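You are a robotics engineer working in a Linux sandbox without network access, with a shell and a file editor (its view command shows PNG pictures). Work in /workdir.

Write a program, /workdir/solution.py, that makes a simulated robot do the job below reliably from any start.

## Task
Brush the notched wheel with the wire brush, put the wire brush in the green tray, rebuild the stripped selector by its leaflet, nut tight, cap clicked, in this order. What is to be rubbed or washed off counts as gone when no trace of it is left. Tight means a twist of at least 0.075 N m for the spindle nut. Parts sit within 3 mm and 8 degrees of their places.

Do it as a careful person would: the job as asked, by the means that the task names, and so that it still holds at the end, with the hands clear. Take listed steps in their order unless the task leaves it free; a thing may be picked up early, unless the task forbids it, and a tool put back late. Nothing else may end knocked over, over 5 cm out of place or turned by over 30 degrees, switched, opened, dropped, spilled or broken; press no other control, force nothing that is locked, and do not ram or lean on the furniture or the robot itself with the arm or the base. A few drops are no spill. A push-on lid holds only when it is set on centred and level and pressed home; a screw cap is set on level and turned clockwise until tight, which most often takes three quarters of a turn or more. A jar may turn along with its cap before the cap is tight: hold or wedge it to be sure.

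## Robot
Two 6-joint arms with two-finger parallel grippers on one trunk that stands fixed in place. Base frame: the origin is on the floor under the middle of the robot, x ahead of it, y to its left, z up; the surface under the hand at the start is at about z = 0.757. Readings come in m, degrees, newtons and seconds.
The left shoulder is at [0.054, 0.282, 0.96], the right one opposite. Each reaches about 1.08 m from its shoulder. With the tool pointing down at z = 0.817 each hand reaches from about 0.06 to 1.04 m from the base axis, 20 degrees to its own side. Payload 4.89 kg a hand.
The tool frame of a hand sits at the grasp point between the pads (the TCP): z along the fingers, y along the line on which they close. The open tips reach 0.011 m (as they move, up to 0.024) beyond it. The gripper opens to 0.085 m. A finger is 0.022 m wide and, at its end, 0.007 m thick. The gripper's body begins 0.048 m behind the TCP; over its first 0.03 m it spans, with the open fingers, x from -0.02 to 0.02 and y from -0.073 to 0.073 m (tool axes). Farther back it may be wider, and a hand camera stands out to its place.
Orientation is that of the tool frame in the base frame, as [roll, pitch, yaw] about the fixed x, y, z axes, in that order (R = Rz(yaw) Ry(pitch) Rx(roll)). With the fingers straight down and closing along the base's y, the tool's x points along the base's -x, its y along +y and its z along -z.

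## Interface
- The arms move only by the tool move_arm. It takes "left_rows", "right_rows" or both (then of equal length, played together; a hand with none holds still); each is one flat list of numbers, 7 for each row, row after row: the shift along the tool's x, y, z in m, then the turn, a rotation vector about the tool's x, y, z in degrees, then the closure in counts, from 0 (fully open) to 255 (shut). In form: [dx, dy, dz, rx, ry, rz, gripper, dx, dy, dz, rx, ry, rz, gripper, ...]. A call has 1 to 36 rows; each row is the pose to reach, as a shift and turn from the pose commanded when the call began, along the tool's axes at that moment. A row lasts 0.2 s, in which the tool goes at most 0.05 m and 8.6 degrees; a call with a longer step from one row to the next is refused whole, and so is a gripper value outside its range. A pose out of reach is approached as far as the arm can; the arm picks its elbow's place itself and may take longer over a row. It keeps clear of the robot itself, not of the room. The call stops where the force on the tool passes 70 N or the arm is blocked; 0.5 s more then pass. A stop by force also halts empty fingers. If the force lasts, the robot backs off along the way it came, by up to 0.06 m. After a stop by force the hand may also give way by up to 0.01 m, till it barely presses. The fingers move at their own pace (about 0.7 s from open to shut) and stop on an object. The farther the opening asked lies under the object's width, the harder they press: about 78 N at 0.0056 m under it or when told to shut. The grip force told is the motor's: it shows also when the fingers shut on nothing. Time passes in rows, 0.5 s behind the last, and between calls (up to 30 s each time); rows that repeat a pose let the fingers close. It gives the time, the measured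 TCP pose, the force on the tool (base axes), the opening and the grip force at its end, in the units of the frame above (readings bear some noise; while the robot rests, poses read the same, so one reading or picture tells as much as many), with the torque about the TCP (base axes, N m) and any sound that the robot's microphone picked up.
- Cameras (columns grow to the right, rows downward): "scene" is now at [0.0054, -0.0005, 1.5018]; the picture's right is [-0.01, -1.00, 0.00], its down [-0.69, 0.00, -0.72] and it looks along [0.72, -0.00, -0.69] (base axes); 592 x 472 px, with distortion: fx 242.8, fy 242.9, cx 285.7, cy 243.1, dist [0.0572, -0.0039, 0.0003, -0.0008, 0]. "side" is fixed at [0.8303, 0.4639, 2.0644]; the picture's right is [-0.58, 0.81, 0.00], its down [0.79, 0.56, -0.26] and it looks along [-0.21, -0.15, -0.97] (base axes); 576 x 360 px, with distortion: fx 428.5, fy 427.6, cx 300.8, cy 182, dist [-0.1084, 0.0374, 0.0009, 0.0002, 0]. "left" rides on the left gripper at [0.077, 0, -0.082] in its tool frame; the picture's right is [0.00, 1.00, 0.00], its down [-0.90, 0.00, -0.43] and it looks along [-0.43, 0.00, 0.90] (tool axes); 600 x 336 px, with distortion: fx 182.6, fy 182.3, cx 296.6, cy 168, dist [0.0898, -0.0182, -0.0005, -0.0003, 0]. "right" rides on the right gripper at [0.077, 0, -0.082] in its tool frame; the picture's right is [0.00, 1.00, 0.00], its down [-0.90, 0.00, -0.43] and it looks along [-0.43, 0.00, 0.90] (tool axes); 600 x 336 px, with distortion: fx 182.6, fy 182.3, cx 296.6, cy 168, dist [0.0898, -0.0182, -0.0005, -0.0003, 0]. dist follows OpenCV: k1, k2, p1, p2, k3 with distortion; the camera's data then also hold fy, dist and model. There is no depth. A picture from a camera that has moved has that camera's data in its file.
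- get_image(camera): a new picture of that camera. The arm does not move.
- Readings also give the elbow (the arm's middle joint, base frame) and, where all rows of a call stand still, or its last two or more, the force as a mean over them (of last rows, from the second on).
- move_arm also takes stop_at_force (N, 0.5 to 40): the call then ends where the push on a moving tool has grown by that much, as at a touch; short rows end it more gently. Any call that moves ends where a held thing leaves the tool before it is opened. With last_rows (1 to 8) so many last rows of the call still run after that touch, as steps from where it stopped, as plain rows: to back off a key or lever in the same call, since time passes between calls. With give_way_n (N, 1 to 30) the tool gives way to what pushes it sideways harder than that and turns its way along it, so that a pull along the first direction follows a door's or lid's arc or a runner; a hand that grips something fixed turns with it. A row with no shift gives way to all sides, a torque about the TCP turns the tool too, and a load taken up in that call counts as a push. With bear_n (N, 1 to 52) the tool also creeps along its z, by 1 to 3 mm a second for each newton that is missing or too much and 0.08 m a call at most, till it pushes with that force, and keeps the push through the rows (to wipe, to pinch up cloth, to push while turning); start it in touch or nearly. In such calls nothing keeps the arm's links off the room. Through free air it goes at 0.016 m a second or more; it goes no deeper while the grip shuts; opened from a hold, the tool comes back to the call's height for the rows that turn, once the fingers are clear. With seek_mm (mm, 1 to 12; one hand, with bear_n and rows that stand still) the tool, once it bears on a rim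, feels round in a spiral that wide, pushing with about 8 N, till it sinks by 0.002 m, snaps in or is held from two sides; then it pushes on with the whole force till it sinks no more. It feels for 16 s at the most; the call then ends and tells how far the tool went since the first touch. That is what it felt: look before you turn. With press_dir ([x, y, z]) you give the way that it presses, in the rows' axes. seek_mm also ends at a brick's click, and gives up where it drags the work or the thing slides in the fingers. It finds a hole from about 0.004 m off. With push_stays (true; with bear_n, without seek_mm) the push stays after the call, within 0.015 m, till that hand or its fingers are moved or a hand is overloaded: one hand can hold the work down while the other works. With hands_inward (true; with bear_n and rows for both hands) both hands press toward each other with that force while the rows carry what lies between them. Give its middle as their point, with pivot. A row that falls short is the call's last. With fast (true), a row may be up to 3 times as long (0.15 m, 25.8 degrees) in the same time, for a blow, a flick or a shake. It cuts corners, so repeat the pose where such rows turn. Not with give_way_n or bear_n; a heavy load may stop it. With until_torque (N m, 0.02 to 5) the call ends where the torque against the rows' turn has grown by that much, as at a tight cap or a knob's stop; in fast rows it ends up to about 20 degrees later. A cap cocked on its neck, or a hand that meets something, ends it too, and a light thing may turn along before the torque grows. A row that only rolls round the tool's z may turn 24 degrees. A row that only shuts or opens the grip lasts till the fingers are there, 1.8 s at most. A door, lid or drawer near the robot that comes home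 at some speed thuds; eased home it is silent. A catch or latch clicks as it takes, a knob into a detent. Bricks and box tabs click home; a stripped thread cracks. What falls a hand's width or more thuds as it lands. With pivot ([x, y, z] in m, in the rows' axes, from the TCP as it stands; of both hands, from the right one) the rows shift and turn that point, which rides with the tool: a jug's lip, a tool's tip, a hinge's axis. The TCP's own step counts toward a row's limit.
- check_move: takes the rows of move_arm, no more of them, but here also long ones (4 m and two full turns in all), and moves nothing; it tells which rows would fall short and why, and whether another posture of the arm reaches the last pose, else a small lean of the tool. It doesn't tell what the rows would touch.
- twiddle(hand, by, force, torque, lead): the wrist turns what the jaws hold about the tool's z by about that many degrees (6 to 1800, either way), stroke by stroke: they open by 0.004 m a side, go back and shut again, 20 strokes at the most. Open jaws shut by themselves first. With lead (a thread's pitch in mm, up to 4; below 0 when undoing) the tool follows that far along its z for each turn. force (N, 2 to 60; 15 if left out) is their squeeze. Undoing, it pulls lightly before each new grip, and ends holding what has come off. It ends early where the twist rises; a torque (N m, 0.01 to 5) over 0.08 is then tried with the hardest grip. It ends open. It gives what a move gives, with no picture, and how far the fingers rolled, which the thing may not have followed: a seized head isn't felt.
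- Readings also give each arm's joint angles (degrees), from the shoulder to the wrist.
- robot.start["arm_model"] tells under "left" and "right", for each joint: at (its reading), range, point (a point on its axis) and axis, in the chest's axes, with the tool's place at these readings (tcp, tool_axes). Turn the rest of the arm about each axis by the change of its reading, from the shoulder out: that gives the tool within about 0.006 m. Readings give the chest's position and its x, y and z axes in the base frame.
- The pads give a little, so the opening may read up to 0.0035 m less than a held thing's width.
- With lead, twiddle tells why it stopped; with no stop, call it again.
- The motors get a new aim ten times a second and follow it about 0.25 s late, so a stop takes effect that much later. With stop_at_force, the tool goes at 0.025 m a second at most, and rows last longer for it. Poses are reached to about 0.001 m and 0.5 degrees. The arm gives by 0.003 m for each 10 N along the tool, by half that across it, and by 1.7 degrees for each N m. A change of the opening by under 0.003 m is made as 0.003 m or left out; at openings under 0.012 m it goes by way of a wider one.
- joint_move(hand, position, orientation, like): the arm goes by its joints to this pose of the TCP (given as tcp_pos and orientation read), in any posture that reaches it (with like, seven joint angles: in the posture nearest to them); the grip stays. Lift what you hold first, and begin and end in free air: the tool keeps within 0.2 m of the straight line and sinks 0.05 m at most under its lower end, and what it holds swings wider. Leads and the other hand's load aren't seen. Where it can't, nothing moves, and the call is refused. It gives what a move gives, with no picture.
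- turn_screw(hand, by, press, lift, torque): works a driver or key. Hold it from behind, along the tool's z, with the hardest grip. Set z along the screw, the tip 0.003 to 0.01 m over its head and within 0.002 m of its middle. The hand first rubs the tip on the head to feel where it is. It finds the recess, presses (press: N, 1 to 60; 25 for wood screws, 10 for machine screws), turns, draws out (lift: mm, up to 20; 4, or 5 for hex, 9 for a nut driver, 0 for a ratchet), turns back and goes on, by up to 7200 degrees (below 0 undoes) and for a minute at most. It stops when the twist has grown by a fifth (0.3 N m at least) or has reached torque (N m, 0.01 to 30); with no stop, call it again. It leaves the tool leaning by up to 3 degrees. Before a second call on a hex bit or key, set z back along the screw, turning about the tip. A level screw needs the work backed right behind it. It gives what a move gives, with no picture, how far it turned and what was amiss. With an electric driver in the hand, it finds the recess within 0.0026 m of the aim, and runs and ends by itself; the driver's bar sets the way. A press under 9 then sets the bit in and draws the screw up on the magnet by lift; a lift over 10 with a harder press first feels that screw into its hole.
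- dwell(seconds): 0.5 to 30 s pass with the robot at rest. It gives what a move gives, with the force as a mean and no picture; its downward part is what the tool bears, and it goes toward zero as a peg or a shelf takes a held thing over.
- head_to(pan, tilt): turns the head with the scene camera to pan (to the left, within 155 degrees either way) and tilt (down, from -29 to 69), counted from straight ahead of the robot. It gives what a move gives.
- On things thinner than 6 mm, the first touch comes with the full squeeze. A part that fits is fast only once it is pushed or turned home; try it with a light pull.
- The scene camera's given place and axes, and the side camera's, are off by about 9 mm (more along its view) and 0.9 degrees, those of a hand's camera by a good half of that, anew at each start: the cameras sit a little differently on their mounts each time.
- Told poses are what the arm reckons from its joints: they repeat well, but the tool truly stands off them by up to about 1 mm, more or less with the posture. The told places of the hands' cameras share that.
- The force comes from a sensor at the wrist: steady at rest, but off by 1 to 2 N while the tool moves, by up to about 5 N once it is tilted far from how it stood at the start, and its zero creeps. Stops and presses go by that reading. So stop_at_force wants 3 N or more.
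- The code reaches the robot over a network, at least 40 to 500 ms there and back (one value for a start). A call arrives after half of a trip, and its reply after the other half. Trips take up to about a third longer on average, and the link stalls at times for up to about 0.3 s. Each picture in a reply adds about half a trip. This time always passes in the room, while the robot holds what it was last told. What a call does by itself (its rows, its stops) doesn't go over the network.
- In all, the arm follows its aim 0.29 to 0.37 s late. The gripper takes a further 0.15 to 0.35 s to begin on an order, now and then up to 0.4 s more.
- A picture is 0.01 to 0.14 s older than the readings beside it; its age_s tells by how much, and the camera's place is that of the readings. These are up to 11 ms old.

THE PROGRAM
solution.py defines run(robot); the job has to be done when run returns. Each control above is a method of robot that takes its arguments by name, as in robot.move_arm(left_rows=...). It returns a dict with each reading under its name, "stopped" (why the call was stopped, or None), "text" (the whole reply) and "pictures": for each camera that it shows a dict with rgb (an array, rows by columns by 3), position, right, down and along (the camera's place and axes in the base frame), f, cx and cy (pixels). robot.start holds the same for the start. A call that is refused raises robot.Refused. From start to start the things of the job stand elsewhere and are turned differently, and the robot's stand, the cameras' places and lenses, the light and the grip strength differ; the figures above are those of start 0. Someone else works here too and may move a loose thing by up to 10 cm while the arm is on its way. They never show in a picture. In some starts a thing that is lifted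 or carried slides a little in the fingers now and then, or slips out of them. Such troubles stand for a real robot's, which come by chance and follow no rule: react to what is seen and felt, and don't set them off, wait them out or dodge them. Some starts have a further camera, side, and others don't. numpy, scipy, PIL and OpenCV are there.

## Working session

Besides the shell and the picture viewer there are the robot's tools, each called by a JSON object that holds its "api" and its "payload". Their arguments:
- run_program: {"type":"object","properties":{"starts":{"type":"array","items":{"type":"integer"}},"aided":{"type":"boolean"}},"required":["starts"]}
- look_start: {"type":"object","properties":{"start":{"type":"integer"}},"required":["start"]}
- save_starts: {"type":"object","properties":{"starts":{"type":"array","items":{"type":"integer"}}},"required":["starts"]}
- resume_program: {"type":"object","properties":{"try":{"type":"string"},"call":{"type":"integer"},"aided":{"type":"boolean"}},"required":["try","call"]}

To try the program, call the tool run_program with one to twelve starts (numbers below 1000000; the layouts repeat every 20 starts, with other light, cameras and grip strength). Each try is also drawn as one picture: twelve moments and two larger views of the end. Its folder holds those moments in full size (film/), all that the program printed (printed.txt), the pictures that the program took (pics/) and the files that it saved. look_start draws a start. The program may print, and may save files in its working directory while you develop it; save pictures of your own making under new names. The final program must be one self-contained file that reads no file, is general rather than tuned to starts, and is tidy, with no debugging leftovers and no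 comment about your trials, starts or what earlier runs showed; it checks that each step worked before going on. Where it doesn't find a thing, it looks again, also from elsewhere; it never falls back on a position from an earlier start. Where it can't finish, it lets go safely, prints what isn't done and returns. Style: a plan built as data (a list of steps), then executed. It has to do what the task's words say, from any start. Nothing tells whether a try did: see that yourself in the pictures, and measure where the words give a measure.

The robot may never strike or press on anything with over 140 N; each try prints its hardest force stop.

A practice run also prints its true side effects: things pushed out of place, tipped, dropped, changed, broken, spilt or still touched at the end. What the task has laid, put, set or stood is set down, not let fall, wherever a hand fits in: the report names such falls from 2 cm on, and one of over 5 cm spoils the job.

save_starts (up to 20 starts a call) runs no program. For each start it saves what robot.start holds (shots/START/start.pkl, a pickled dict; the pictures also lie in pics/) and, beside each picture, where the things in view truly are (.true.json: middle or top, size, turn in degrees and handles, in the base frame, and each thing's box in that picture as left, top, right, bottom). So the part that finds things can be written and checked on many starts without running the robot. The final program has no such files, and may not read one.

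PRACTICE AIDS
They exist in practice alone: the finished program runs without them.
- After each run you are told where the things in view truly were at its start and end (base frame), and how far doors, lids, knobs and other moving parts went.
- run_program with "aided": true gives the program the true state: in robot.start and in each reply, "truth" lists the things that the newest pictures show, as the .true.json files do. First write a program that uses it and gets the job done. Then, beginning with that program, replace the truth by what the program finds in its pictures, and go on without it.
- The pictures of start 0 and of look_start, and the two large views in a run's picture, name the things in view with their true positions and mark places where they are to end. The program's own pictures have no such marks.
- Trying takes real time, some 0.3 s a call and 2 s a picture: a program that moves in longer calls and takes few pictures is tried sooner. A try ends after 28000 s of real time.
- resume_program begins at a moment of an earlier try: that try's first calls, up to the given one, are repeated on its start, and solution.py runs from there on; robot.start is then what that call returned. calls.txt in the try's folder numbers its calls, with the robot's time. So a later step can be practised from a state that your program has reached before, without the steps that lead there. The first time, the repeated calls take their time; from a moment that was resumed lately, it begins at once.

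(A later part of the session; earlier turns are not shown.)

```bash
cd /workdir && X='STATE\|housing moved' ./st 034_start34 2 | cut -c1-160 | grep -v "along.*L0\.[0-6]\|confirm wheel"| head -80;  X='rate\|STATE\|housing moved' ./st 034_start34 6 | cut -c1-160; X='rate\|STATE\|housing moved\|grip' ./st 034_start34 10 11| cut -c1-160
```

```text
314 STEP 2 brush the notched wheel
332 confirm None
344 along brush L1.14 [216.9 -244.8 7.9] y76 t177
344 along brush L1.36 [214.7 -252.4 5.5] y76 t176
352 along brush L1.56 [217. -244.1 5.6] y76 t176
360 confirm brush L1.55 [216.8 -244.2 5.2] y76 t176
360 plan_move to brush L1.55 [-125.4 -221.6 5.8] y0 t128 tool tilt 52
360 pick left w 18 ah 0.0 open 25 cost 19 tilt 4
363 rate 0.29 [217.4 -242.7 5.2]
365 grip left 15.7 [-0.4 0.4 0.9] [-0.04 -0.04 0.03]
366 gap 15.7 of 17.0
369 touch [-132.6 -246.4 18.8] y0 gap 15.7 F [-0.1 -1.7 2.7] Tz 0.14
380 along brush L1.49 [-124.9 -232.3 1.4] y0 t89
380 confirm brush L1.49 [-124.8 -231.5 -0.3] y-0 t90
380 pick left w 9 ah 0.0 open 16 cost 18 tilt 0
382 rate 0.34 [-123.7 -231.4 -0.3]
384 grip left 10.9 [-0.2 0.3 0.5] [-0.02 -0.03 0.03]
385 gap 10.9 of 8.5
388 !! brush the notched wheel: the wire brush has slid in the fingers
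390 > move_arm heard: thud | stopped in row 16 (left hand): the held thing left the tool
390 !! brush the notched wheel: the wire brush slipped from the fingers
409 confirm None
421 along brush L0.94 [-91.8 -153.5 8.6] y-173 t86
429 along brush L1.27 [-87.6 -152.2 7. ] y-173 t86
437 confirm brush L1.31 [-87.9 -152.1 6.8] y-173 t85
437 pick left w 9 ah 0.0 open 16 cost 21 tilt 5
439 rate 0.35 [-87.6 -152. 6.8]
441 grip left 10.9 [-0.5 0.8 2.5] [0. -0.06 -0.04]
442 gap 10.9 of 8.5
445 !! brush the notched wheel: the wire brush has slid in the fingers
448 touch [-132.8 -224. 17.4] y-180 gap 10.9 F [-0.9 -1.5 3.4] Tz 0.09
468 along brush L1.54 [-124.6 -218.4 1.6] y175 t85
468 confirm brush L1.54 [-124.6 -218.4 1.6] y175 t85
468 pick left w 9 ah 0.0 open 16 cost 20 tilt 5
470 rate 0.32 [-125.2 -218.5 1.6]
472 grip left 10.9 [0.4 0.6 2.1] [-0.07 -0.04 0.02]
473 gap 10.9 of 8.5
476 hold [-0.28 0. 0. ] [-0. -0. -0.]
480 grip right 16.4 [0. 1.9 0.6] [-0.5 -0.02 -0.1 ]
484 passed to right 16.400000000000002 [0. 1.9 0.6]
486 touch [312.2 -234.3 1.8] y-150 gap 16.4 F [0.4 0.2 0.9] Tz -0.02
496 confirm brush L1.63 [295.4 -222.5 4.3] y-152 t0
496 pick right w 18 ah 0.0 open 25 cost 18 tilt 0
498 rate 0.47 [296.8 -223. 4.3]
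500 grip right 17.1 [0.8 -0.8 0.6] [0.11 0.09 0. ]
501 gap 17.1 of 17.0
511 pick left w 22 ah 0.0 open 29 cost 20 tilt 0
514 rate 0.46 [84.8 -221.7 0. ]
516 grip left 20.6 [-0.3 0.1 0.7] [-0.04 -0.07 -0.01]
517 gap 20.6 of 20.8
522 true-held [-0.8 0.1 -0.4] tilt 45 dyaw 0 
522 dirty [-35.6, -17.8, 0, 17.8, 35.6]
523 hold [-0.42]
527 touch [111.2 -132.5 73.4] y-90 gap 16.8 F [0.8 1.7 1.3] Tz -0.01
533 touch [110.5 -132.6 72.5] y-90 gap 16.8 F [0.5 2.1 0.8] Tz -0.05
540 touch [110.4 -132.8 72. ] y-90 gap 16.8 F [0.5 1.8 1.5] Tz -0.03
547 touch [110.9 -132.4 72.5] y-90 gap 16.8 F [0.5 1.5 1.6] Tz -0.03
554 touch [110.4 -132.6 71.8] y-90 gap 16.8 F [0.9 1.9 0.7] Tz -0.03
560 true-held [-0.2 0.5 -0.9] tilt 44 dyaw 1 
560 dirty [17.8]
561 hold [-0.74]
565 touch [111.6 -132.4 73.5] y-90 gap 16.8 F [0.5 2.1 1.2] Tz -0.05
571 true-held [0.7 0.8 -1. ] tilt 43 dyaw 1 
571 dirty []
573 STEP 3 set the notched wheel down
653 STEP 6 put in the spindle
663 confirm spindle L1.83 [198.2 9.1 30.4] y31 t0
672 pick right w 8.2 ah 0.0 open 16 cost 45 tilt 0
676 grip right 11.2 [0.3 0. 0.9] [0.02 0.04 -0.02]
679 grip right 7.7 [1. 0.2 0.7] [0.04 0.1 -0.03]
682 grip right 7.7 [0.1 -0.4 0.6] [0.06 0. -0.03]
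685 grip right 7.7 [0.5 -1. 0.1] [0.16 0.02 -0.03]
688 grip right 10.9 [0.6 0.4 0.4] [-0.01 0.07 -0.03]
691 grip right 11.2 [0.1 0. 0. ] [0.06 0.01 -0.04]
694 grip right 11.2 [0.3 -0.2 0.2] [0.08 0.02 -0.03]
697 grip right 11.2 [1. -0.3 0.8] [0.08 0.1 -0.03]
699 !! put in the spindle: the fingers missed the spindle
708 confirm spindle L1.86 [199.2 10. 30.4] y99 t0
717 pick left w 8.2 ah 0.0 open 16 cost 41 tilt 0
721 grip left 11.2 [-1.4 -0.3 0.5] [0.05 -0.15 0. ]
724 grip left 11.2 [-0.8 -0.8 0.2] [0.1 -0.13 0.01]
727 grip left 11.2 [-0.9 0.1 0.4] [0.07 -0.15 0.02]
730 grip left 11.2 [-1.1 -0.1 0. ] [0.06 -0.14 0.01]
733 grip left 10.9 [-1.3 0.2 0. ] [-0.01 -0.14 0.01]
736 grip left 7.7 [-0.8 -0.2 -0.6] [0.07 -0.09 0. ]
739 grip left 10.9 [-1.2 0.2 -0.5] [-0.01 -0.17 0.02]
742 grip left 7.7 [-1.1 -0.6 -0.5] [0.12 -0.18 0.01]
743 gap 7.7 of 7.7
746 true-held [0.7 0.1 -0.6] tilt 0 dyaw 0 
749 hold [-0.5 0. 0. ] [-0. 0. 0.]
751 touch [0.2 0.7 54.1] y0 gap 7.7 F [-0.5 -0.2 -0.5] Tz 0.01
752 touch [-0. 0.6 34.5] y0 gap 7.7 F [0.2 -0.4 0.5] Tz 0.02
753 touch [-0. 0.5 34.1] y0 gap 7.7 F [-0.2 -0.5 -0.8] Tz 0.0
754 > move_arm the left tool went since the first touch: [0.001, 0.0004, 0.0001] | stopped in row 3 (left hand): it sank and bears again, or is held f
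754 feel_round [-0.1 0.6 24.4] y-0 gap 7.7 F [-1.6 -0.1 -0.1] Tz 0.02
765 SEAT spindle L2.06 [0.3 -0.4 1.2] [-0. -0. -1.] [-0.5]
766 STEP 7 put on the notched wheel
875 STEP 10 put on the spring
884 confirm spring L1.26 [-315.6 -11.2 -2.5] y99 t0
884 plan_move to spring L1.26 [84.2 -221.6 -2.5] y60 t0 tool tilt 10
884 pick left w 12.8 ah 0 open 20 cost 22 tilt 10
891 gap 12.3 of 12.1
894 touch [89.1 -234. -9.4] y60 gap 12.3 F [-1.3 -0.2 0.7] Tz 0.04
905 search spring L1.38 [84.2 -221.4 -1.6] y98 t1 | spring 0.69 t90
905 confirm spring L1.38 [84.3 -221.3 -2.5] y103 t0
914 pick left w 12.8 ah -3 open 20 cost 39 tilt 0
920 gap 12.3 of 12.1
923 true-held [-0.1 0.2 -0.3] tilt 0 dyaw -99 
926 hold [-0.19]
928 touch [-43.9 26.7 88.5] y-31 gap 12.3 F [-1.2 0.3 -0.9] Tz 0.01
929 touch [-43.9 26.5 62.1] y-31 gap 12.3 F [-1. 0.3 0.6] Tz 0.01
940 SEAT spring L1.17 [0.2 0.1 0.5] [0. 0. 1.] [-2.2 0.1]
941 STEP 11 put on the detent lever
953 confirm lever L1.51 [-319.4 -72.6 -2.5] y47 t18
953 plan_move to lever L1.51 [84.2 -221.3 -3. ] y-37 t18 tool tilt 12
953 pick left w 14 ah 0 open 21 cost 21 tilt 13
960 gap 13.3 of 13.2
963 touch [95.7 -225.1 -6.1] y-37 gap 13.3 F [-0.9 -0.8 0.9] Tz 0.04
974 search lever L1.32 [84.6 -221.8 -2.5] y-36 t17 | lever 0.68 t180
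974 confirm lever L1.32 [84.6 -221.8 -2.5] y-36 t17
983 pick left w 14 ah 2 open 21 cost 39 tilt 2
989 gap 13.3 of 13.2
992 true-held [1.1 0.1 0.8] tilt 2 dyaw -1 
995 hold [-0.12 0. 0. ] [0. -0. -0.]
997 touch [-44. 26.6 76.4] y-9 gap 13.3 F [-1.4 -0.4 1.4] Tz 0.04
1000 force [-1.1 -0.4 0.2] [0.13 -0.09 0.05] z 862.4
1001 touch [-44.1 26.6 77.5] y5 gap 13.3 F [-1.3 -0.6 1. ] Tz 0.07
1011 SEAT lever L1.24 [-0.2 -0.1 0.6] [2. -0. 2.] [-2.4 -0.5]
1011 ALL DONE
1012 END 401 MB []
```

```bash
cd /workdir && cat cfg.json && cat build.sh && ls src x && wc -l src/* && cat src/60_handle.py
```

```text
{"cap":300,"force":"/workdir/x/c_2_313_0.p","from":"032_*","last":12}
#!/bin/sh
python3 - "$@" <<'P'
import glob,sys
open('solution.py','w').write('\n\n\n'.join(open(f).read().strip('\n') for f in sorted(glob.glob('src/*.py'))+sys.argv[1:])+'\n')
P
python3 -m py_compile solution.py
src:
00_base.py
10_view.py
20_model.py
25_parts.py
27_kinds.py
30_find.py
32_clutter.py
34_search.py
40_hand.py
50_shop.py
55_survey.py
60_handle.py
70_brush.py
80_fit.py
90_plan.py

x:
c_2_313_0.p
cal.py
dbg.py
e1.py
e10.py
e11.py
e2.py
e3.py
e4.py
e5.py
e6.py
e7.py
e8.py
e9.py
e_sp.py
trace.py
    91 src/00_base.py
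   203 src/10_view.py
   278 src/20_model.py
    27 src/25_parts.py
   178 src/27_kinds.py
    36 src/30_find.py
    50 src/32_clutter.py
   253 src/34_search.py
   235 src/40_hand.py
   150 src/50_shop.py
   211 src/55_survey.py
   247 src/60_handle.py
   119 src/70_brush.py
   250 src/80_fit.py
    75 src/90_plan.py
  2403 total

# ---------------------------------------------------------------- taking and setting down

STAND_OFF = 25.0
STEEPEST = 62.0


class Hold(namedtuple("Hold", "cost hand body tool grip opening")):
    def tool_at(self, pose):
        """The tool's pose once the body is at this pose."""
        return pose @ inv(self.body.pose) @ self.tool


def cost_of(choice):
    return choice[0]


def points_down(tool):
    return tool[2, 2] < -np.cos(np.radians(STEEPEST))


def ways_to_hold(body, grips, hands, relief, seat=None, twins=None):
    """The holds that have room at the body (and reach its seat, if one is given), the best first."""
    def finger_room(twin, grip):
        width = grip.width * body.scale
        tools = [(cost, tool) for cost, tool in grip.eased(twin) if relief.lift(apply(tool, finger_points(round(width))), 0) < -0.2]
        for (room, margin, extra), (cost, tool) in itertools.product(((4, 3, 0), (3, 1, 8), (1.5, 1, 20)), tools):
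            if relief.lift(apply(tool, finger_points(round(width + 2 * room))), margin) < -0.2:
                yield cost + extra, tool, min(width + 2 * room, FULL_GAP), margin

    holds = []
    for twin, grip in itertools.product([body.at(body.pose @ scaled(t, body.scale)) for t in twins or body.model.twins], grips):
        if not points_down(twin.pose @ grip.attitude):
            continue
        for (cost, tool, opening, margin), hand in itertools.product(sorted(finger_room(twin, grip), key=cost_of)[:1], hands):
            later = [] if seat is None else [raised(grip.tool(twin.at(seat)), height) for height in (0, 70)]
            if hand.reaches(raised(tool, STAND_OFF), *later) and all(
                    hand.clearance(tool @ shift(0, 0, -back), opening, relief, margin) > 0.2 for back in (0, 8, STAND_OFF)):
                holds.append(Hold(cost + sum(map(hand.strain, [tool] + later[:1])), hand, twin, tool, grip, opening))
    return sorted(holds, key=cost_of)


def grips_from_above(body):
    """Rough grips across a body, however it lies."""
    for yaw, point in itertools.product(range(0, 360, 15), body.world([body.model.mass_centre, body.model.head])):
        frame = shift(*point[:2], body.foot) @ turn(Z, yaw)
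        x, y, z = apply(inv(frame), body.world(body.model.skin[::10])).T
        for ahead, share in itertools.product((0, -7.5, 7.5), (0.15, 0.6)):
            between = np.abs(x + ahead) < 12
            low, high = y[between].min(), y[between].max()
            middle = apply(frame, (0, (low + high) / 2, share * z[between].max()))
            if high - low < FULL_GAP - 7:
                cost = (high - low) + abs(ahead) / 2 + 30 * share
                grip = Grip(body.local(middle), 0, (high - low) / body.scale, 0, 0, ahead, cost, rough=True)
                grip.attitude[:3, :3] = (inv(body.pose) @ frame @ DOWN)[:3, :3]
                yield grip


def lies_free(shop, body, relief):
    return relief.height(body.feelers, 30).max() < shop.bench + 1


def free_places(shop, body, rests, relief):
    """The body on a free spot of the bench in front of the board, in each of these rests and turned all round."""
    for rest, spin in itertools.product(rests, spins(30)):
        turned = body.at(shop.front @ spin @ rest)
        for aside, back in itertools.product((0, 70, -70, 140, -140, 210, -210), (0, -35)):
            placed = body.at(shift(*apply(shop.front, (back, aside, 0)) - [*turned.middle[:2], turned.foot]) @ turned.pose)
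            if lies_free(shop, placed, relief) and apply(inv(shop.front), placed.feelers)[:, 0].min() > -80:
                yield placed
                break


def plan_move(holds, places, relief):
    """The best of these holds and places (given with their costs) for moving a body, or None."""
    pairs = [(hold, cost, placed.pose, hold.tool_at(placed.pose)) for hold in holds for cost, placed in places]
    pairs = [(hold.cost + cost + hold.hand.strain(tool), hold, pose, tool) for hold, cost, pose, tool in pairs if points_down(tool)]
    best = np.inf, None
    for cost, hold, pose, tool in sorted(pairs, key=cost_of):
        if cost >= best[0]:
            break
        drop = max(0.0, 0.5 - hold.hand.clearance(tool, hold.opening, relief, 1))
        if drop < 10:
            best = min(best, (cost + 4 * drop, (hold, pose)), key=cost_of)
    return best[1]


def plan_pass(shop, body, relief):
    """A hold, the other hand's grip and a pose in the air for handing a body over, or None."""
    plans, front = [], shop.front
    for giving, taking in body.model.passes:
        for hold in ways_to_hold(body, [giving], shop.hands, relief):
            giver, taker = hold.hand, shop.other(hold.hand)
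            a, b = giving.attitude[:3, 2], taking.attitude[:3, 2]
            attitude = np.eye(4)
            attitude[:3, :3] = Rotation.align_vectors([-Z, Y * giver.side], [unit(a + b), unit(b - a)])[0].as_matrix()
            for back, yaw in itertools.product((0, 50, 100), (0, 25, -25)):
                pose = front @ shift(back, 0, 130) @ turn(Z, yaw) @ attitude
                tools = hold.tool_at(pose), taking.tool(body.at(pose))
                if giver.is_clear(tools[0], relief, hold.opening) and taker.is_clear(tools[1], relief, 40):
                    plans.append((hold.cost + giver.strain(tools[0]) + taker.strain(tools[1]) + abs(yaw), hold, taking, pose))
    return min(plans, key=cost_of)[1:] if plans else None


def feel_for_flats(hold):
    """Gauge the standing spindle from several sides, and grip it where it is thinnest."""
    hand, gaps = hold.hand, {0: hold.hand.gap}

    def grip_turned(degrees):
        hand.grip(hold.opening)
        hand.go(hold.tool @ turn(Z, degrees))
        hand.grip(0)
        gaps[degrees] = hand.gap

    def misfit(flats):
        return np.std([gap - hold.body.scale * np.ptp(KEY @ turn(Z, degrees - flats)[:2, 0]) for degrees, gap in gaps.items()])

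    for degrees in range(-75, 76, 30):
        grip_turned(degrees)
    grip_turned(min(range(-90, 90), key=misfit))


def pick(shop, body, hold):
    hand, tool, name = hold.hand, hold.tool, body.model.name
    ready, width = tool @ shift(0, 0, -STAND_OFF), hold.grip.width * body.scale
    shop.travel(hand, ready, hold.opening)
    if not is_still_there(body, hand.look()):
        raise Trouble(f"the {name} has been moved")
    hand.touch(tool, force=6, step=4)
    if length((hand.pose - tool)[:3, 3]) > 2:
        hand.go(ready, step=8)
        raise Trouble(f"the fingers met something at the {name}")
    hand.grip(0)
    if body.model is SPINDLE and not hold.grip.rough and hand.gap > width + 0.7:
        feel_for_flats(hold)
    if hand.gap < 3 or abs(hand.gap - width) > 2 and not hold.grip.rough:
        hand.grip(hold.opening)
        hand.go(hand.aim @ shift(0, 0, -STAND_OFF), step=8)
        raise Trouble(f"the fingers missed the {name}")
    held = inv(tool) @ hold.body.pose
    held[:3, 3] += (inv(hand.pose) @ tool)[:3, 3] * [1, 0, 1]
    hand.load, hand.heard_snap = hold.body.at(held), False
    shop.loose.remove(body)
    hand.go(raised(hand.aim, STAND_OFF), step=5)


def let_go(hand):
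    """Open the fingers a little and draw them back."""
    hand.load = None
    hand.grip(hand.gap + 7)
    hand.go(hand.aim @ shift(0, 0, -STAND_OFF), step=6)


def set_down(shop, hand, pose):
    """Lower the load to this pose until it bears, and leave it there."""
    tool = hand.holding(pose)
    shop.travel(hand, raised(tool, 16))
    hand.touch(raised(tool, -4), step=1.5)
    shop.loose.append(Body(hand.load.model, pose, shop.scale))
    let_go(hand)


def pass_over(shop, giver, grip, pose):
    """Hand the load over at this pose; gives the hand that has it then."""
    taker = shop.other(giver)
    shop.travel(giver, giver.holding(pose))
    check_hold(giver)
    body = giver.held
    tool, width = grip.tool(body), grip.width * body.scale
    shop.travel(taker, taker.within_reach(tool @ shift(0, 0, -150)), width + 14)
    taker.go(tool @ shift(0, 0, -STAND_OFF))
    if not taker.touch(tool, force=6, step=4):
        taker.grip(0)
    if abs(taker.gap - width) > 3:
        taker.grip(width + 14)
        taker.go(tool @ shift(0, 0, -100), step=10)
        shop.park(taker)
        raise Trouble(f"the {body.model.name} could not be handed over")
    taker.load = body.at(inv(tool) @ body.pose)
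    let_go(giver)
    giver.go(giver.within_reach(giver.aim @ shift(0, 0, -100)))
    shop.park(giver)
    return taker


def rearrange(shop, body, grips, hands, seat):
    """Move a body one stage nearer to being taken with one of the grips: upright, on its side or into the open."""
    part, relief = body.model, shop.relief(without=body)
    free_hands = [hand for hand in shop.hands if not hand.load]
    holds = ways_to_hold(body, part.carries, free_hands, relief)
    places = list(free_places(shop, body, part.rests, relief))
    move = plan_move(holds, [(hold.cost + 5 * placed.middle[2], placed) for placed in places
                             for hold in ways_to_hold(placed, grips, hands, relief, seat)[:1]], relief)
    if not move and angle(body.pose[:3, 2], Z) > 115:
        move = plan_move(holds, [(0, placed) for placed in places], relief)
    if not move and len(free_hands) == 2:
        handover = plan_pass(shop, body, relief)
        if handover:
            hold, grip, pose = handover
            pick(shop, body, hold)
            return empty_hand(shop, pass_over(shop, hold.hand, grip, pose))
        holds = ways_to_hold(body, list(grips_from_above(body)), free_hands, relief, twins=UPRIGHT)
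        as_it_lies = shift(*-body.pose[:3, 3]) @ body.pose
        move = plan_move(holds, [(0, placed) for placed in free_places(shop, body, [as_it_lies], relief)], relief)
    if not move:
        raise Trouble(f"no hand can get at the {part.name}")
    hold, pose = move
    pick(shop, body, hold)
    return set_down(shop, hold.hand, pose)


def make_ready(shop, part, grips, hands, seat=None):
    """Find a part, and move or turn it over until one of these hands can take it with one of these grips."""
    for _ in range(5):
        body = locate(shop, part)
        if not body:
            raise Trouble(f"the {part.name} is not to be found")
        holds = ways_to_hold(body, grips, hands, shop.relief(without=body), seat)
        if holds:
            return body, holds[0]
        rearrange(shop, body, grips, hands, seat)
    raise Trouble(f"the {part.name} does not come to lie right")


def fetch(shop, part, grips, hands, seat=None):
    """Take a part; gives the hand that holds it."""
    body, hold = make_ready(shop, part, grips, hands, seat)
    pick(shop, body, hold)
    return hold.hand


def empty_hand(shop, hand):
    """After trouble: note where a lost load fell, or set a held one down on the bench."""
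    if hand.lost_load:
        part = hand.load.model
        fallen = hand.held.line @ part.rests[0] @ shift(*-part.middle)
        shop.loose.append(shop.ground().rested(Body(part, fallen, shop.scale)))
        let_go(hand)
    elif hand.load:
        relief, body = shop.relief(), hand.held
        for rest in (*body.model.rests, DOWN @ hand.load.pose):
            poses = [placed.pose for placed in free_places(shop, body, [rest], relief) if points_down(hand.holding(placed.pose))
                     and hand.clearance(hand.holding(placed.pose), hand.gap + 7, relief, 1) > -10]
            if poses:
                return set_down(shop, hand, min(poses, key=lambda pose: hand.strain(hand.holding(pose))))
        raise Trouble(f"there is no room for the {body.model.name}")
```

```bash
cd /workdir && cat src/90_plan.py src/00_base.py src/40_hand.py
```

```text
# ---------------------------------------------------------------- the plan

Step = namedtuple("Step", "title action details", defaults=[{}])
ADJUSTER_GRIPS = [Grip((7, 0, 0), 180, 12.7, ahead=6.5)]

PLAN = [
    Step("map the bench", map_bench),
    Step("find the parts", take_stock),
    Step("brush the notched wheel", brush_wheel),
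    Step("set the notched wheel down", put_wheel_aside),
    Step("put the wire brush in the green tray", stow_brush),
    Step("slide in the shift arm", fit, dict(
        part=ARM, seat=shift(0, 0, 25), method=slide_in_arm, stroke=36,
        grips=[Grip((0, -42, 4.5), 90, 12, depth=3)])),
    Step("put in the spindle", fit, dict(
        part=SPINDLE, seat=shift(0, 0, 25), method=put_on, stroke=42,
        grips=[Grip((0, 0, 51), 90, 8.2, depth=6)])),
    Step("put on the notched wheel", fit, dict(
        part=WHEEL, seat=shift(0, 0, 65.5), method=put_on, stroke=30, grips=WHEEL_GRIPS)),
    Step("screw the nut tight", fit, dict(
        part=NUT, seat=shift(0, 0, 83.5) @ turn(Z, 90), method=screw_on_nut, stroke=12,
        grips=[Grip((0, 0, 5.5), 0, 12.9)])),
    Step("turn the wheel back to its middle notch", centre_wheel, dict(tolerance=2.5)),
    Step("put on the spring", fit, dict(
        part=SPRING, seat=shift(*POST, 62.5) @ turn(Z, -31), method=put_on, stroke=32,
        grips=[Grip((0, 0, 9), 0, 12.8, depth=4, ahead=3), Grip((0, 0, 9), 180, 12.8, depth=4, ahead=-3)])),
    Step("put on the detent lever", fit, dict(
        part=LEVER, seat=shift(*POST, 75.3), method=put_on_lever, stroke=19,
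        grips=[Grip((0, 0, 5), 97, 14, lean, depth=3, ahead=2) for lean in (-18, 0, 18)])),
    Step("put on the cap", fit, dict(
        part=CAP, seat=shift(*POST, 85) @ turn(Z, 90), method=put_on, stroke=10,
        grips=[Grip((0, 0, 5.5), 0, 13.9)])),
    Step("press the cap until it clicks", click_cap),
    Step("put on the brass shoe", fit, dict(
        part=SHOE, seat=shift(*PIN, 34), method=put_on_shoe, stroke=14,
        grips=[Grip((0, 0, 5.5), 90, 18, ahead=5)])),
    *[Step(f"plug in the {which} cable adjuster", fit, dict(
        part=ADJUSTER, seat=shift(*socket) @ turn(X, 30), method=plug_in, stroke=18, grips=ADJUSTER_GRIPS))
      for which, socket in zip(("back", "front"), SOCKETS)],
    Step("see that the wheel still stands straight", centre_wheel, dict(tolerance=5)),
    Step("see that the wire brush is still in the green tray", stow_brush),
]
ATTEMPTS = 7


def empty_hands(shop):
    for hand in sorted(shop.hands, key=lambda hand: not hand.lost_load):
        empty_hand(shop, hand)


def carry_out(shop, step):
    """Do a step, starting it afresh with empty hands after any trouble; tells whether it got done."""
    for attempt in range(ATTEMPTS):
        try:
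            if attempt:
                empty_hands(shop)
            step.action(shop, **step.details)
            return True
        except (Trouble, shop.robot.Refused) as trouble:
            print(f"{step.title}: {trouble}")
    return False


def withdraw(shop):
    empty_hands(shop)
    for hand in shop.hands:
        shop.park(hand)


def run(robot):
    shop = Workshop(robot)
    undone = list(itertools.dropwhile(lambda step: carry_out(shop, step), PLAN))
    carry_out(shop, Step("withdraw the hands", withdraw))
    print("Not done: " + "; ".join(step.title for step in undone) if undone else "All steps are done.")
"""Brush the notched wheel, put the brush in the tray and rebuild the gear selector.

Lengths are in mm and angles in degrees; poses are 4 x 4 matrices in the base frame.
The hand cameras are calibrated on the bench's grain, parts are found by fitting edge
models to several pictures, and PLAN (at the end of the file) lists the steps of the job.
"""
import itertools
from collections import namedtuple
from functools import cache, cached_property

import cv2
import numpy as np
from numpy.linalg import inv
from scipy import ndimage
from scipy.spatial import KDTree
from scipy.spatial.transform import Rotation

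# ---------------------------------------------------------------- geometry

X, Y, Z = np.eye(3)
DOWN = np.diag([-1.0, 1.0, -1.0, 1.0])


def shift(x=0.0, y=0.0, z=0.0):
    pose = np.eye(4)
    pose[:3, 3] = x, y, z
    return pose


def turn(axis, degrees=1.0):
    pose = np.eye(4)
    pose[:3, :3] = cv2.Rodrigues(np.radians(np.asarray(axis, float) * degrees))[0]
    return pose


def apply(pose, points):
    return np.asarray(points, float) @ pose[:3, :3].T + pose[:3, 3]


def rotvec(pose):
    return Rotation.from_matrix(pose[:3, :3]).as_rotvec(degrees=True)


def nudge(step):
    """The pose of a small step: three shifts, then three turns."""
    return shift(*step[:3]) @ turn(step[3:6])


def raised(pose, height):
    return shift(0, 0, height) @ pose


def scaled(pose, scale):
    return shift(*pose[:3, 3] * (scale - 1)) @ pose


def unit(v):
    return v / np.maximum(np.linalg.norm(v, axis=-1, keepdims=True), 1e-12)


def length(v):
    return np.linalg.norm(v, axis=-1)


def wrap(degrees, period=360.0):
    return (degrees + period / 2) % period - period / 2


def heading(v):
    return np.degrees(np.arctan2(v[1], v[0]))


def angle(a, b):
    return np.degrees(np.arccos(np.clip(unit(a) @ unit(b), -1, 1)))


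def robust_solve(residuals, x, scales, steps):
    """Gauss-Newton with Cauchy weights; residuals(x) gives (data rows, prior terms)."""
    x = np.array(x, float)
    for scale in scales:
        data, prior = residuals(x)
        weight = (1 + (data ** 2).sum(1, keepdims=True) / scale ** 2) ** -0.5
        base = np.r_[(data * weight).ravel(), prior]
        columns = []
        for step in np.diag(steps):
            data, prior = residuals(x + step)
            columns.append(np.r_[(data * weight).ravel(), prior] - base)
        x -= np.linalg.lstsq(np.array(columns).T, base, rcond=None)[0] * steps
    return x


# ---------------------------------------------------------------- hands

UPPER_ARM, FOREARM, WRIST_OFFSET, WRIST_LINK, TOOL_LENGTH = 425, 392, 133, 100, 242


class Trouble(Exception):
    """A step did not work out."""


def pointing(place, yaw=0.0, lean=0.0):
    """A tool pose with the fingers down; lean swings them away from the hand's camera."""
    return shift(*place) @ turn(Z, yaw) @ turn(Y, -lean) @ DOWN


def camera_at(place, yaw=0.0, lean=0.0):
    """The tool pose that brings the hand's camera to this place."""
    return pointing(place, yaw, lean) @ shift(*-MOUNT[:3, 3])


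def share_in_sight(pose, points):
    """The share of the points that a hand camera shows, beside the fingers, from this tool pose."""
    x, y, z = apply(inv(pose @ MOUNT), points).T
    return np.mean((np.abs(x) < 1.3 * z) & (np.abs(y + 0.3 * z) < 0.55 * z))


def swing_and_twist(pose):
    """Split a tool orientation into a lean (rotation vector) and a yaw of the upright tool."""
    axis = np.cross(-Z, pose[:3, 2])
    swing = unit(axis) * angle(-Z, pose[:3, 2])
    return swing, heading((turn(-swing) @ pose @ DOWN)[:3, 0])


def box_points(xs, ys, zs, step):
    points = corners(*[np.linspace(a, b, int((b - a) / step) + 2) for a, b in (xs, ys, zs)])
    return points[((points == points[0]) | (points == points[-1])).any(1)]


def tube_points(start, end, radius):
    across = np.linalg.svd([end - start])[2][1:]
    return (np.linspace(start, end, 6)[:, None] + disc(radius, sides=10) @ across).reshape(-1, 3)


@cache
def finger_points(gap):
    half, tip = gap / 2, tip_reach(gap)
    finger = np.r_[box_points((-11, 11), (half, half + 7.3), (tip - 24, tip), 3.0),
                   box_points((-7, 7), (half + 10, half + 13.5), (tip - 40, tip - 6), 4.0)]
    return np.r_[finger, finger * [1, -1, 1]]


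@cache
def palm_points(gap):
    half, tip = gap / 2, tip_reach(gap)
    return np.r_[box_points((-20, 20), (-half - 35, half + 35), (-78, tip - 40), 12.0),
                 box_points((40, 100), (-24, 24), (-115, -70), 12.0)]


class Hand:
    """One arm. load is the thing that it holds, as a body in the tool's frame."""

    def __init__(self, robot, name):
        self.robot, self.name = robot, name
        self.fix = np.eye(4)
        self.opening, self.load, self.heard_snap = FULL_GAP, None, False
        self.read(robot.start)
        self.aim = self.pose
        self.base = (np.array(robot.start["arm_model"][name]["point"][0]) + robot.start["chest position"]) * 1000
        self.side = np.sign(self.base[1])

    def read(self, reply):
        self.reply = reply
        self.pose = shift(*np.array(reply[self.name + "_tcp_pos"]) * 1000)
        self.pose[:3, :3] = Rotation.from_euler("xyz", reply[self.name + "_orientation"], degrees=True).as_matrix()
        self.gap = reply[self.name + "_finger_gap"] * 1000
        self.squeeze = reply[self.name + "_finger_force"]
        self.force = np.array(reply[self.name + "_wrist_force"], float)
        self.torque = np.array(reply[self.name + "_torque"], float)
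        self.heard_snap |= "snap" in (reply.get("heard") or "")
        return reply

    def bearing(self, wrist):
        """The heading of the arm's plane when its wrist is at this place."""
        out = (wrist - self.base)[:2]
        return heading(out) + self.side * np.degrees(np.arcsin(min(1, WRIST_OFFSET / length(out))))

    def yaw(self, pose):
        """The tool's yaw, counted through the middle of the wrist's range."""
        middle = self.bearing(apply(pose, -TOOL_LENGTH * Z))
        return middle + wrap(swing_and_twist(pose)[1] - middle)

    def joints(self, pose):
        """The places of the joints from the wrist to the elbow, or None if the pose is out of reach."""
        wrist = apply(pose, -TOOL_LENGTH * Z)
        ahead, normal = turn(Z, self.bearing(wrist))[:3, :2].T
        link = unit(np.cross(pose[:3, 2], normal))
        knuckle = wrist - WRIST_LINK * link
        end = knuckle + self.side * WRIST_OFFSET * normal
        span = length(end - self.base)
        near_trunk = span < 215 or length(knuckle[:2]) < 260 or (end - self.base) @ ahead < 150
        awkward = angle(link, -pose[:3, 0]) > 168 or abs(pose[:3, 2] @ normal) > 0.9
        if span > UPPER_ARM + FOREARM - 7 or near_trunk or awkward:
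            return None
        along = (span ** 2 + UPPER_ARM ** 2 - FOREARM ** 2) / (2 * span)
        line = (end - self.base) / span
        return wrist, knuckle, end, self.base + along * line + np.sqrt(UPPER_ARM ** 2 - along ** 2) * np.cross(line, normal)

    def reaches(self, *poses):
        return all(self.joints(pose) is not None for pose in poses)

    def within_reach(self, pose):
        """The pose, shifted toward the middle of the arm's range as far as needed."""
        way = (self.base + [480, 0, 0] - pose[:3, 3]) * [1, 1, 0]
        shifted = (shift(*way * share) @ pose for share in np.linspace(0, 1, 50))
        return next((other for other in shifted if self.reaches(other)), pose)

    def clearance(self, pose, gap, relief, margin):
        """The least height of hand and arm over the relief; the fingers keep margin to the sides, the rest more."""
        joints = self.joints(pose)
        if joints is None:
            return -np.inf
        wrist, knuckle, end, elbow = joints
        arm = np.r_[tube_points(apply(pose, -78 * Z), wrist, 45), tube_points(wrist, knuckle, 55),
                    tube_points(1.4 * knuckle - 0.4 * end, 1.4 * end - 0.4 * knuckle, 50), tube_points(end, (end + elbow) / 2, 50)]
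        return -max(relief.lift(apply(pose, finger_points(round(gap))), margin),
                    relief.lift(apply(pose, palm_points(round(gap))), margin + 4) + 2, relief.lift(arm, 20) + 15)

    def is_clear(self, pose, relief, gap):
        """Whether hand, arm and load have room to spare at this pose."""
        if self.load and relief.lift(apply(pose, self.load.feelers), 12) > -8:
            return False
        return self.clearance(pose, gap, relief, 12) > 8

    def strain(self, pose):
        """A cost for the tool's lean, the wrist's turn and the arm's stretch."""
        wrist = apply(pose, -TOOL_LENGTH * Z)
        return angle(pose[:3, 2], -Z) / 4 + abs(self.yaw(pose) - self.bearing(wrist)) / 15 + length(wrist - self.base) / 40

    @property
    def held(self):
        return self.load.at(self.pose @ self.load.pose)

    def holding(self, pose):
        """The tool pose that brings the load to this pose."""
        return pose @ inv(self.load.pose)

    def path(self, start, goal, step, spin):
        (swing_a, _), (swing_b, _) = swing_and_twist(start), swing_and_twist(goal)
        yaw_a, yaw_b = self.yaw(start), self.yaw(goal)
        turning = np.hypot(length(swing_b - swing_a), yaw_b - yaw_a)
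        count = int(max(length(goal[:3, 3] - start[:3, 3]) / step, turning / spin)) + 1
        return [shift(*start[:3, 3] * (1 - t) + goal[:3, 3] * t) @ turn(swing_a * (1 - t) + swing_b * t)
                @ turn(Z, yaw_a * (1 - t) + yaw_b * t) @ DOWN for t in np.arange(1, count + 1) / count]

    def play(self, poses, **options):
        """Send tool poses as rows; the reply's "stopped" tells whether they were cut short."""
        for first in range(0, len(poses), 36):
            batch = poses[first:first + 36]
            counts = float(np.clip(255 * (1 - self.opening / FULL_GAP), 0, 255))
            steps = [inv(self.aim) @ pose for pose in batch]
            rows = [float(v) for s in steps for v in (*s[:3, 3] / 1000, *rotvec(s), counts)]
            reply = self.read(self.robot.move_arm(**{self.name + "_rows": rows}, **options))
            miss = inv(batch[-1]) @ self.pose
            steady = not reply["stopped"] and length(miss[:3, 3]) < 1.5 and length(steps[-1][:3, 3]) < 80
            self.aim = batch[-1] @ nudge(0.35 * np.r_[miss[:3, 3], rotvec(miss)]) if steady else self.pose
            if reply["stopped"]:
                break
        return reply

    def move(self, *goals, step=40.0, spin=7.0, opening=None, **options):
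        if opening is not None:
            self.opening = opening
        poses = []
        for start, goal in zip((self.aim, *goals), goals):
            poses += self.path(start, goal, step, spin)
        while poses:
            turned = [length(rotvec(inv(self.aim) @ pose)) > 160 for pose in poses[:36]]
            count = turned.index(True) if any(turned) else 36
            reply = self.play(poses[:count], **options)
            poses = [] if reply["stopped"] else poses[count:]
        return reply

    def go(self, *goals, **options):
        """Move through free air, and make sure that the hand got there with its load."""
        for way in (goals, goals[-1:]):
            stopped = self.move(*way, **options)["stopped"]
            self.check_load()
            miss = length((self.pose - goals[-1])[:3, 3])
            if stopped or miss < 3:
                break
        if stopped or miss > 6:
            raise Trouble(f"the {self.name} hand was held up")

    def touch(self, goal, force=4, step=1.0):
        """Creep toward the goal; tells whether something was touched on the way."""
        stopped = self.move(goal, step=step, spin=1.0, stop_at_force=force)["stopped"]
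        self.check_load()
        if not stopped and length((self.pose - goal)[:3, 3]) > 6:
            raise Trouble(f"the {self.name} hand fell short")
        return bool(stopped)

    def feel_round(self, width):
        """Bear down lightly and feel round for a hole."""
        self.play([self.aim] * 3, bear_n=8, seek_mm=width, press_dir=(-Z @ self.aim[:3, :3]).tolist())
        self.check_load()

    def press_until_snap(self, limit):
        """Push down harder and harder, giving way to the sides, and ease off again."""
        slack, way = self.force, np.zeros(3)
        while not self.heard_snap and self.force[2] - slack[2] < limit and way[2] > -36:
            step = np.r_[0.15 * (self.force - slack)[:2], -2]
            self.play([shift(*step) @ self.aim])
            way += step
        self.move(shift(*-way) @ self.aim, step=6)

    @property
    def lost_load(self):
        return bool(self.load) and (self.gap < 3 or "left the tool" in (self.reply["stopped"] or ""))

    def check_load(self):
        if self.lost_load:
            raise Trouble(f"the {self.load.model.name} slipped from the fingers")

    def grip(self, opening):
        self.opening = opening
        return self.play([self.aim])

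    def twiddle(self, **options):
        reply = self.read(self.robot.twiddle(hand=self.name, **options))
        self.aim, self.opening = self.pose, self.gap
        return reply

    def look(self):
        picture = self.robot.get_image(camera=self.name)["pictures"][self.name]
        return View(picture, self)
```

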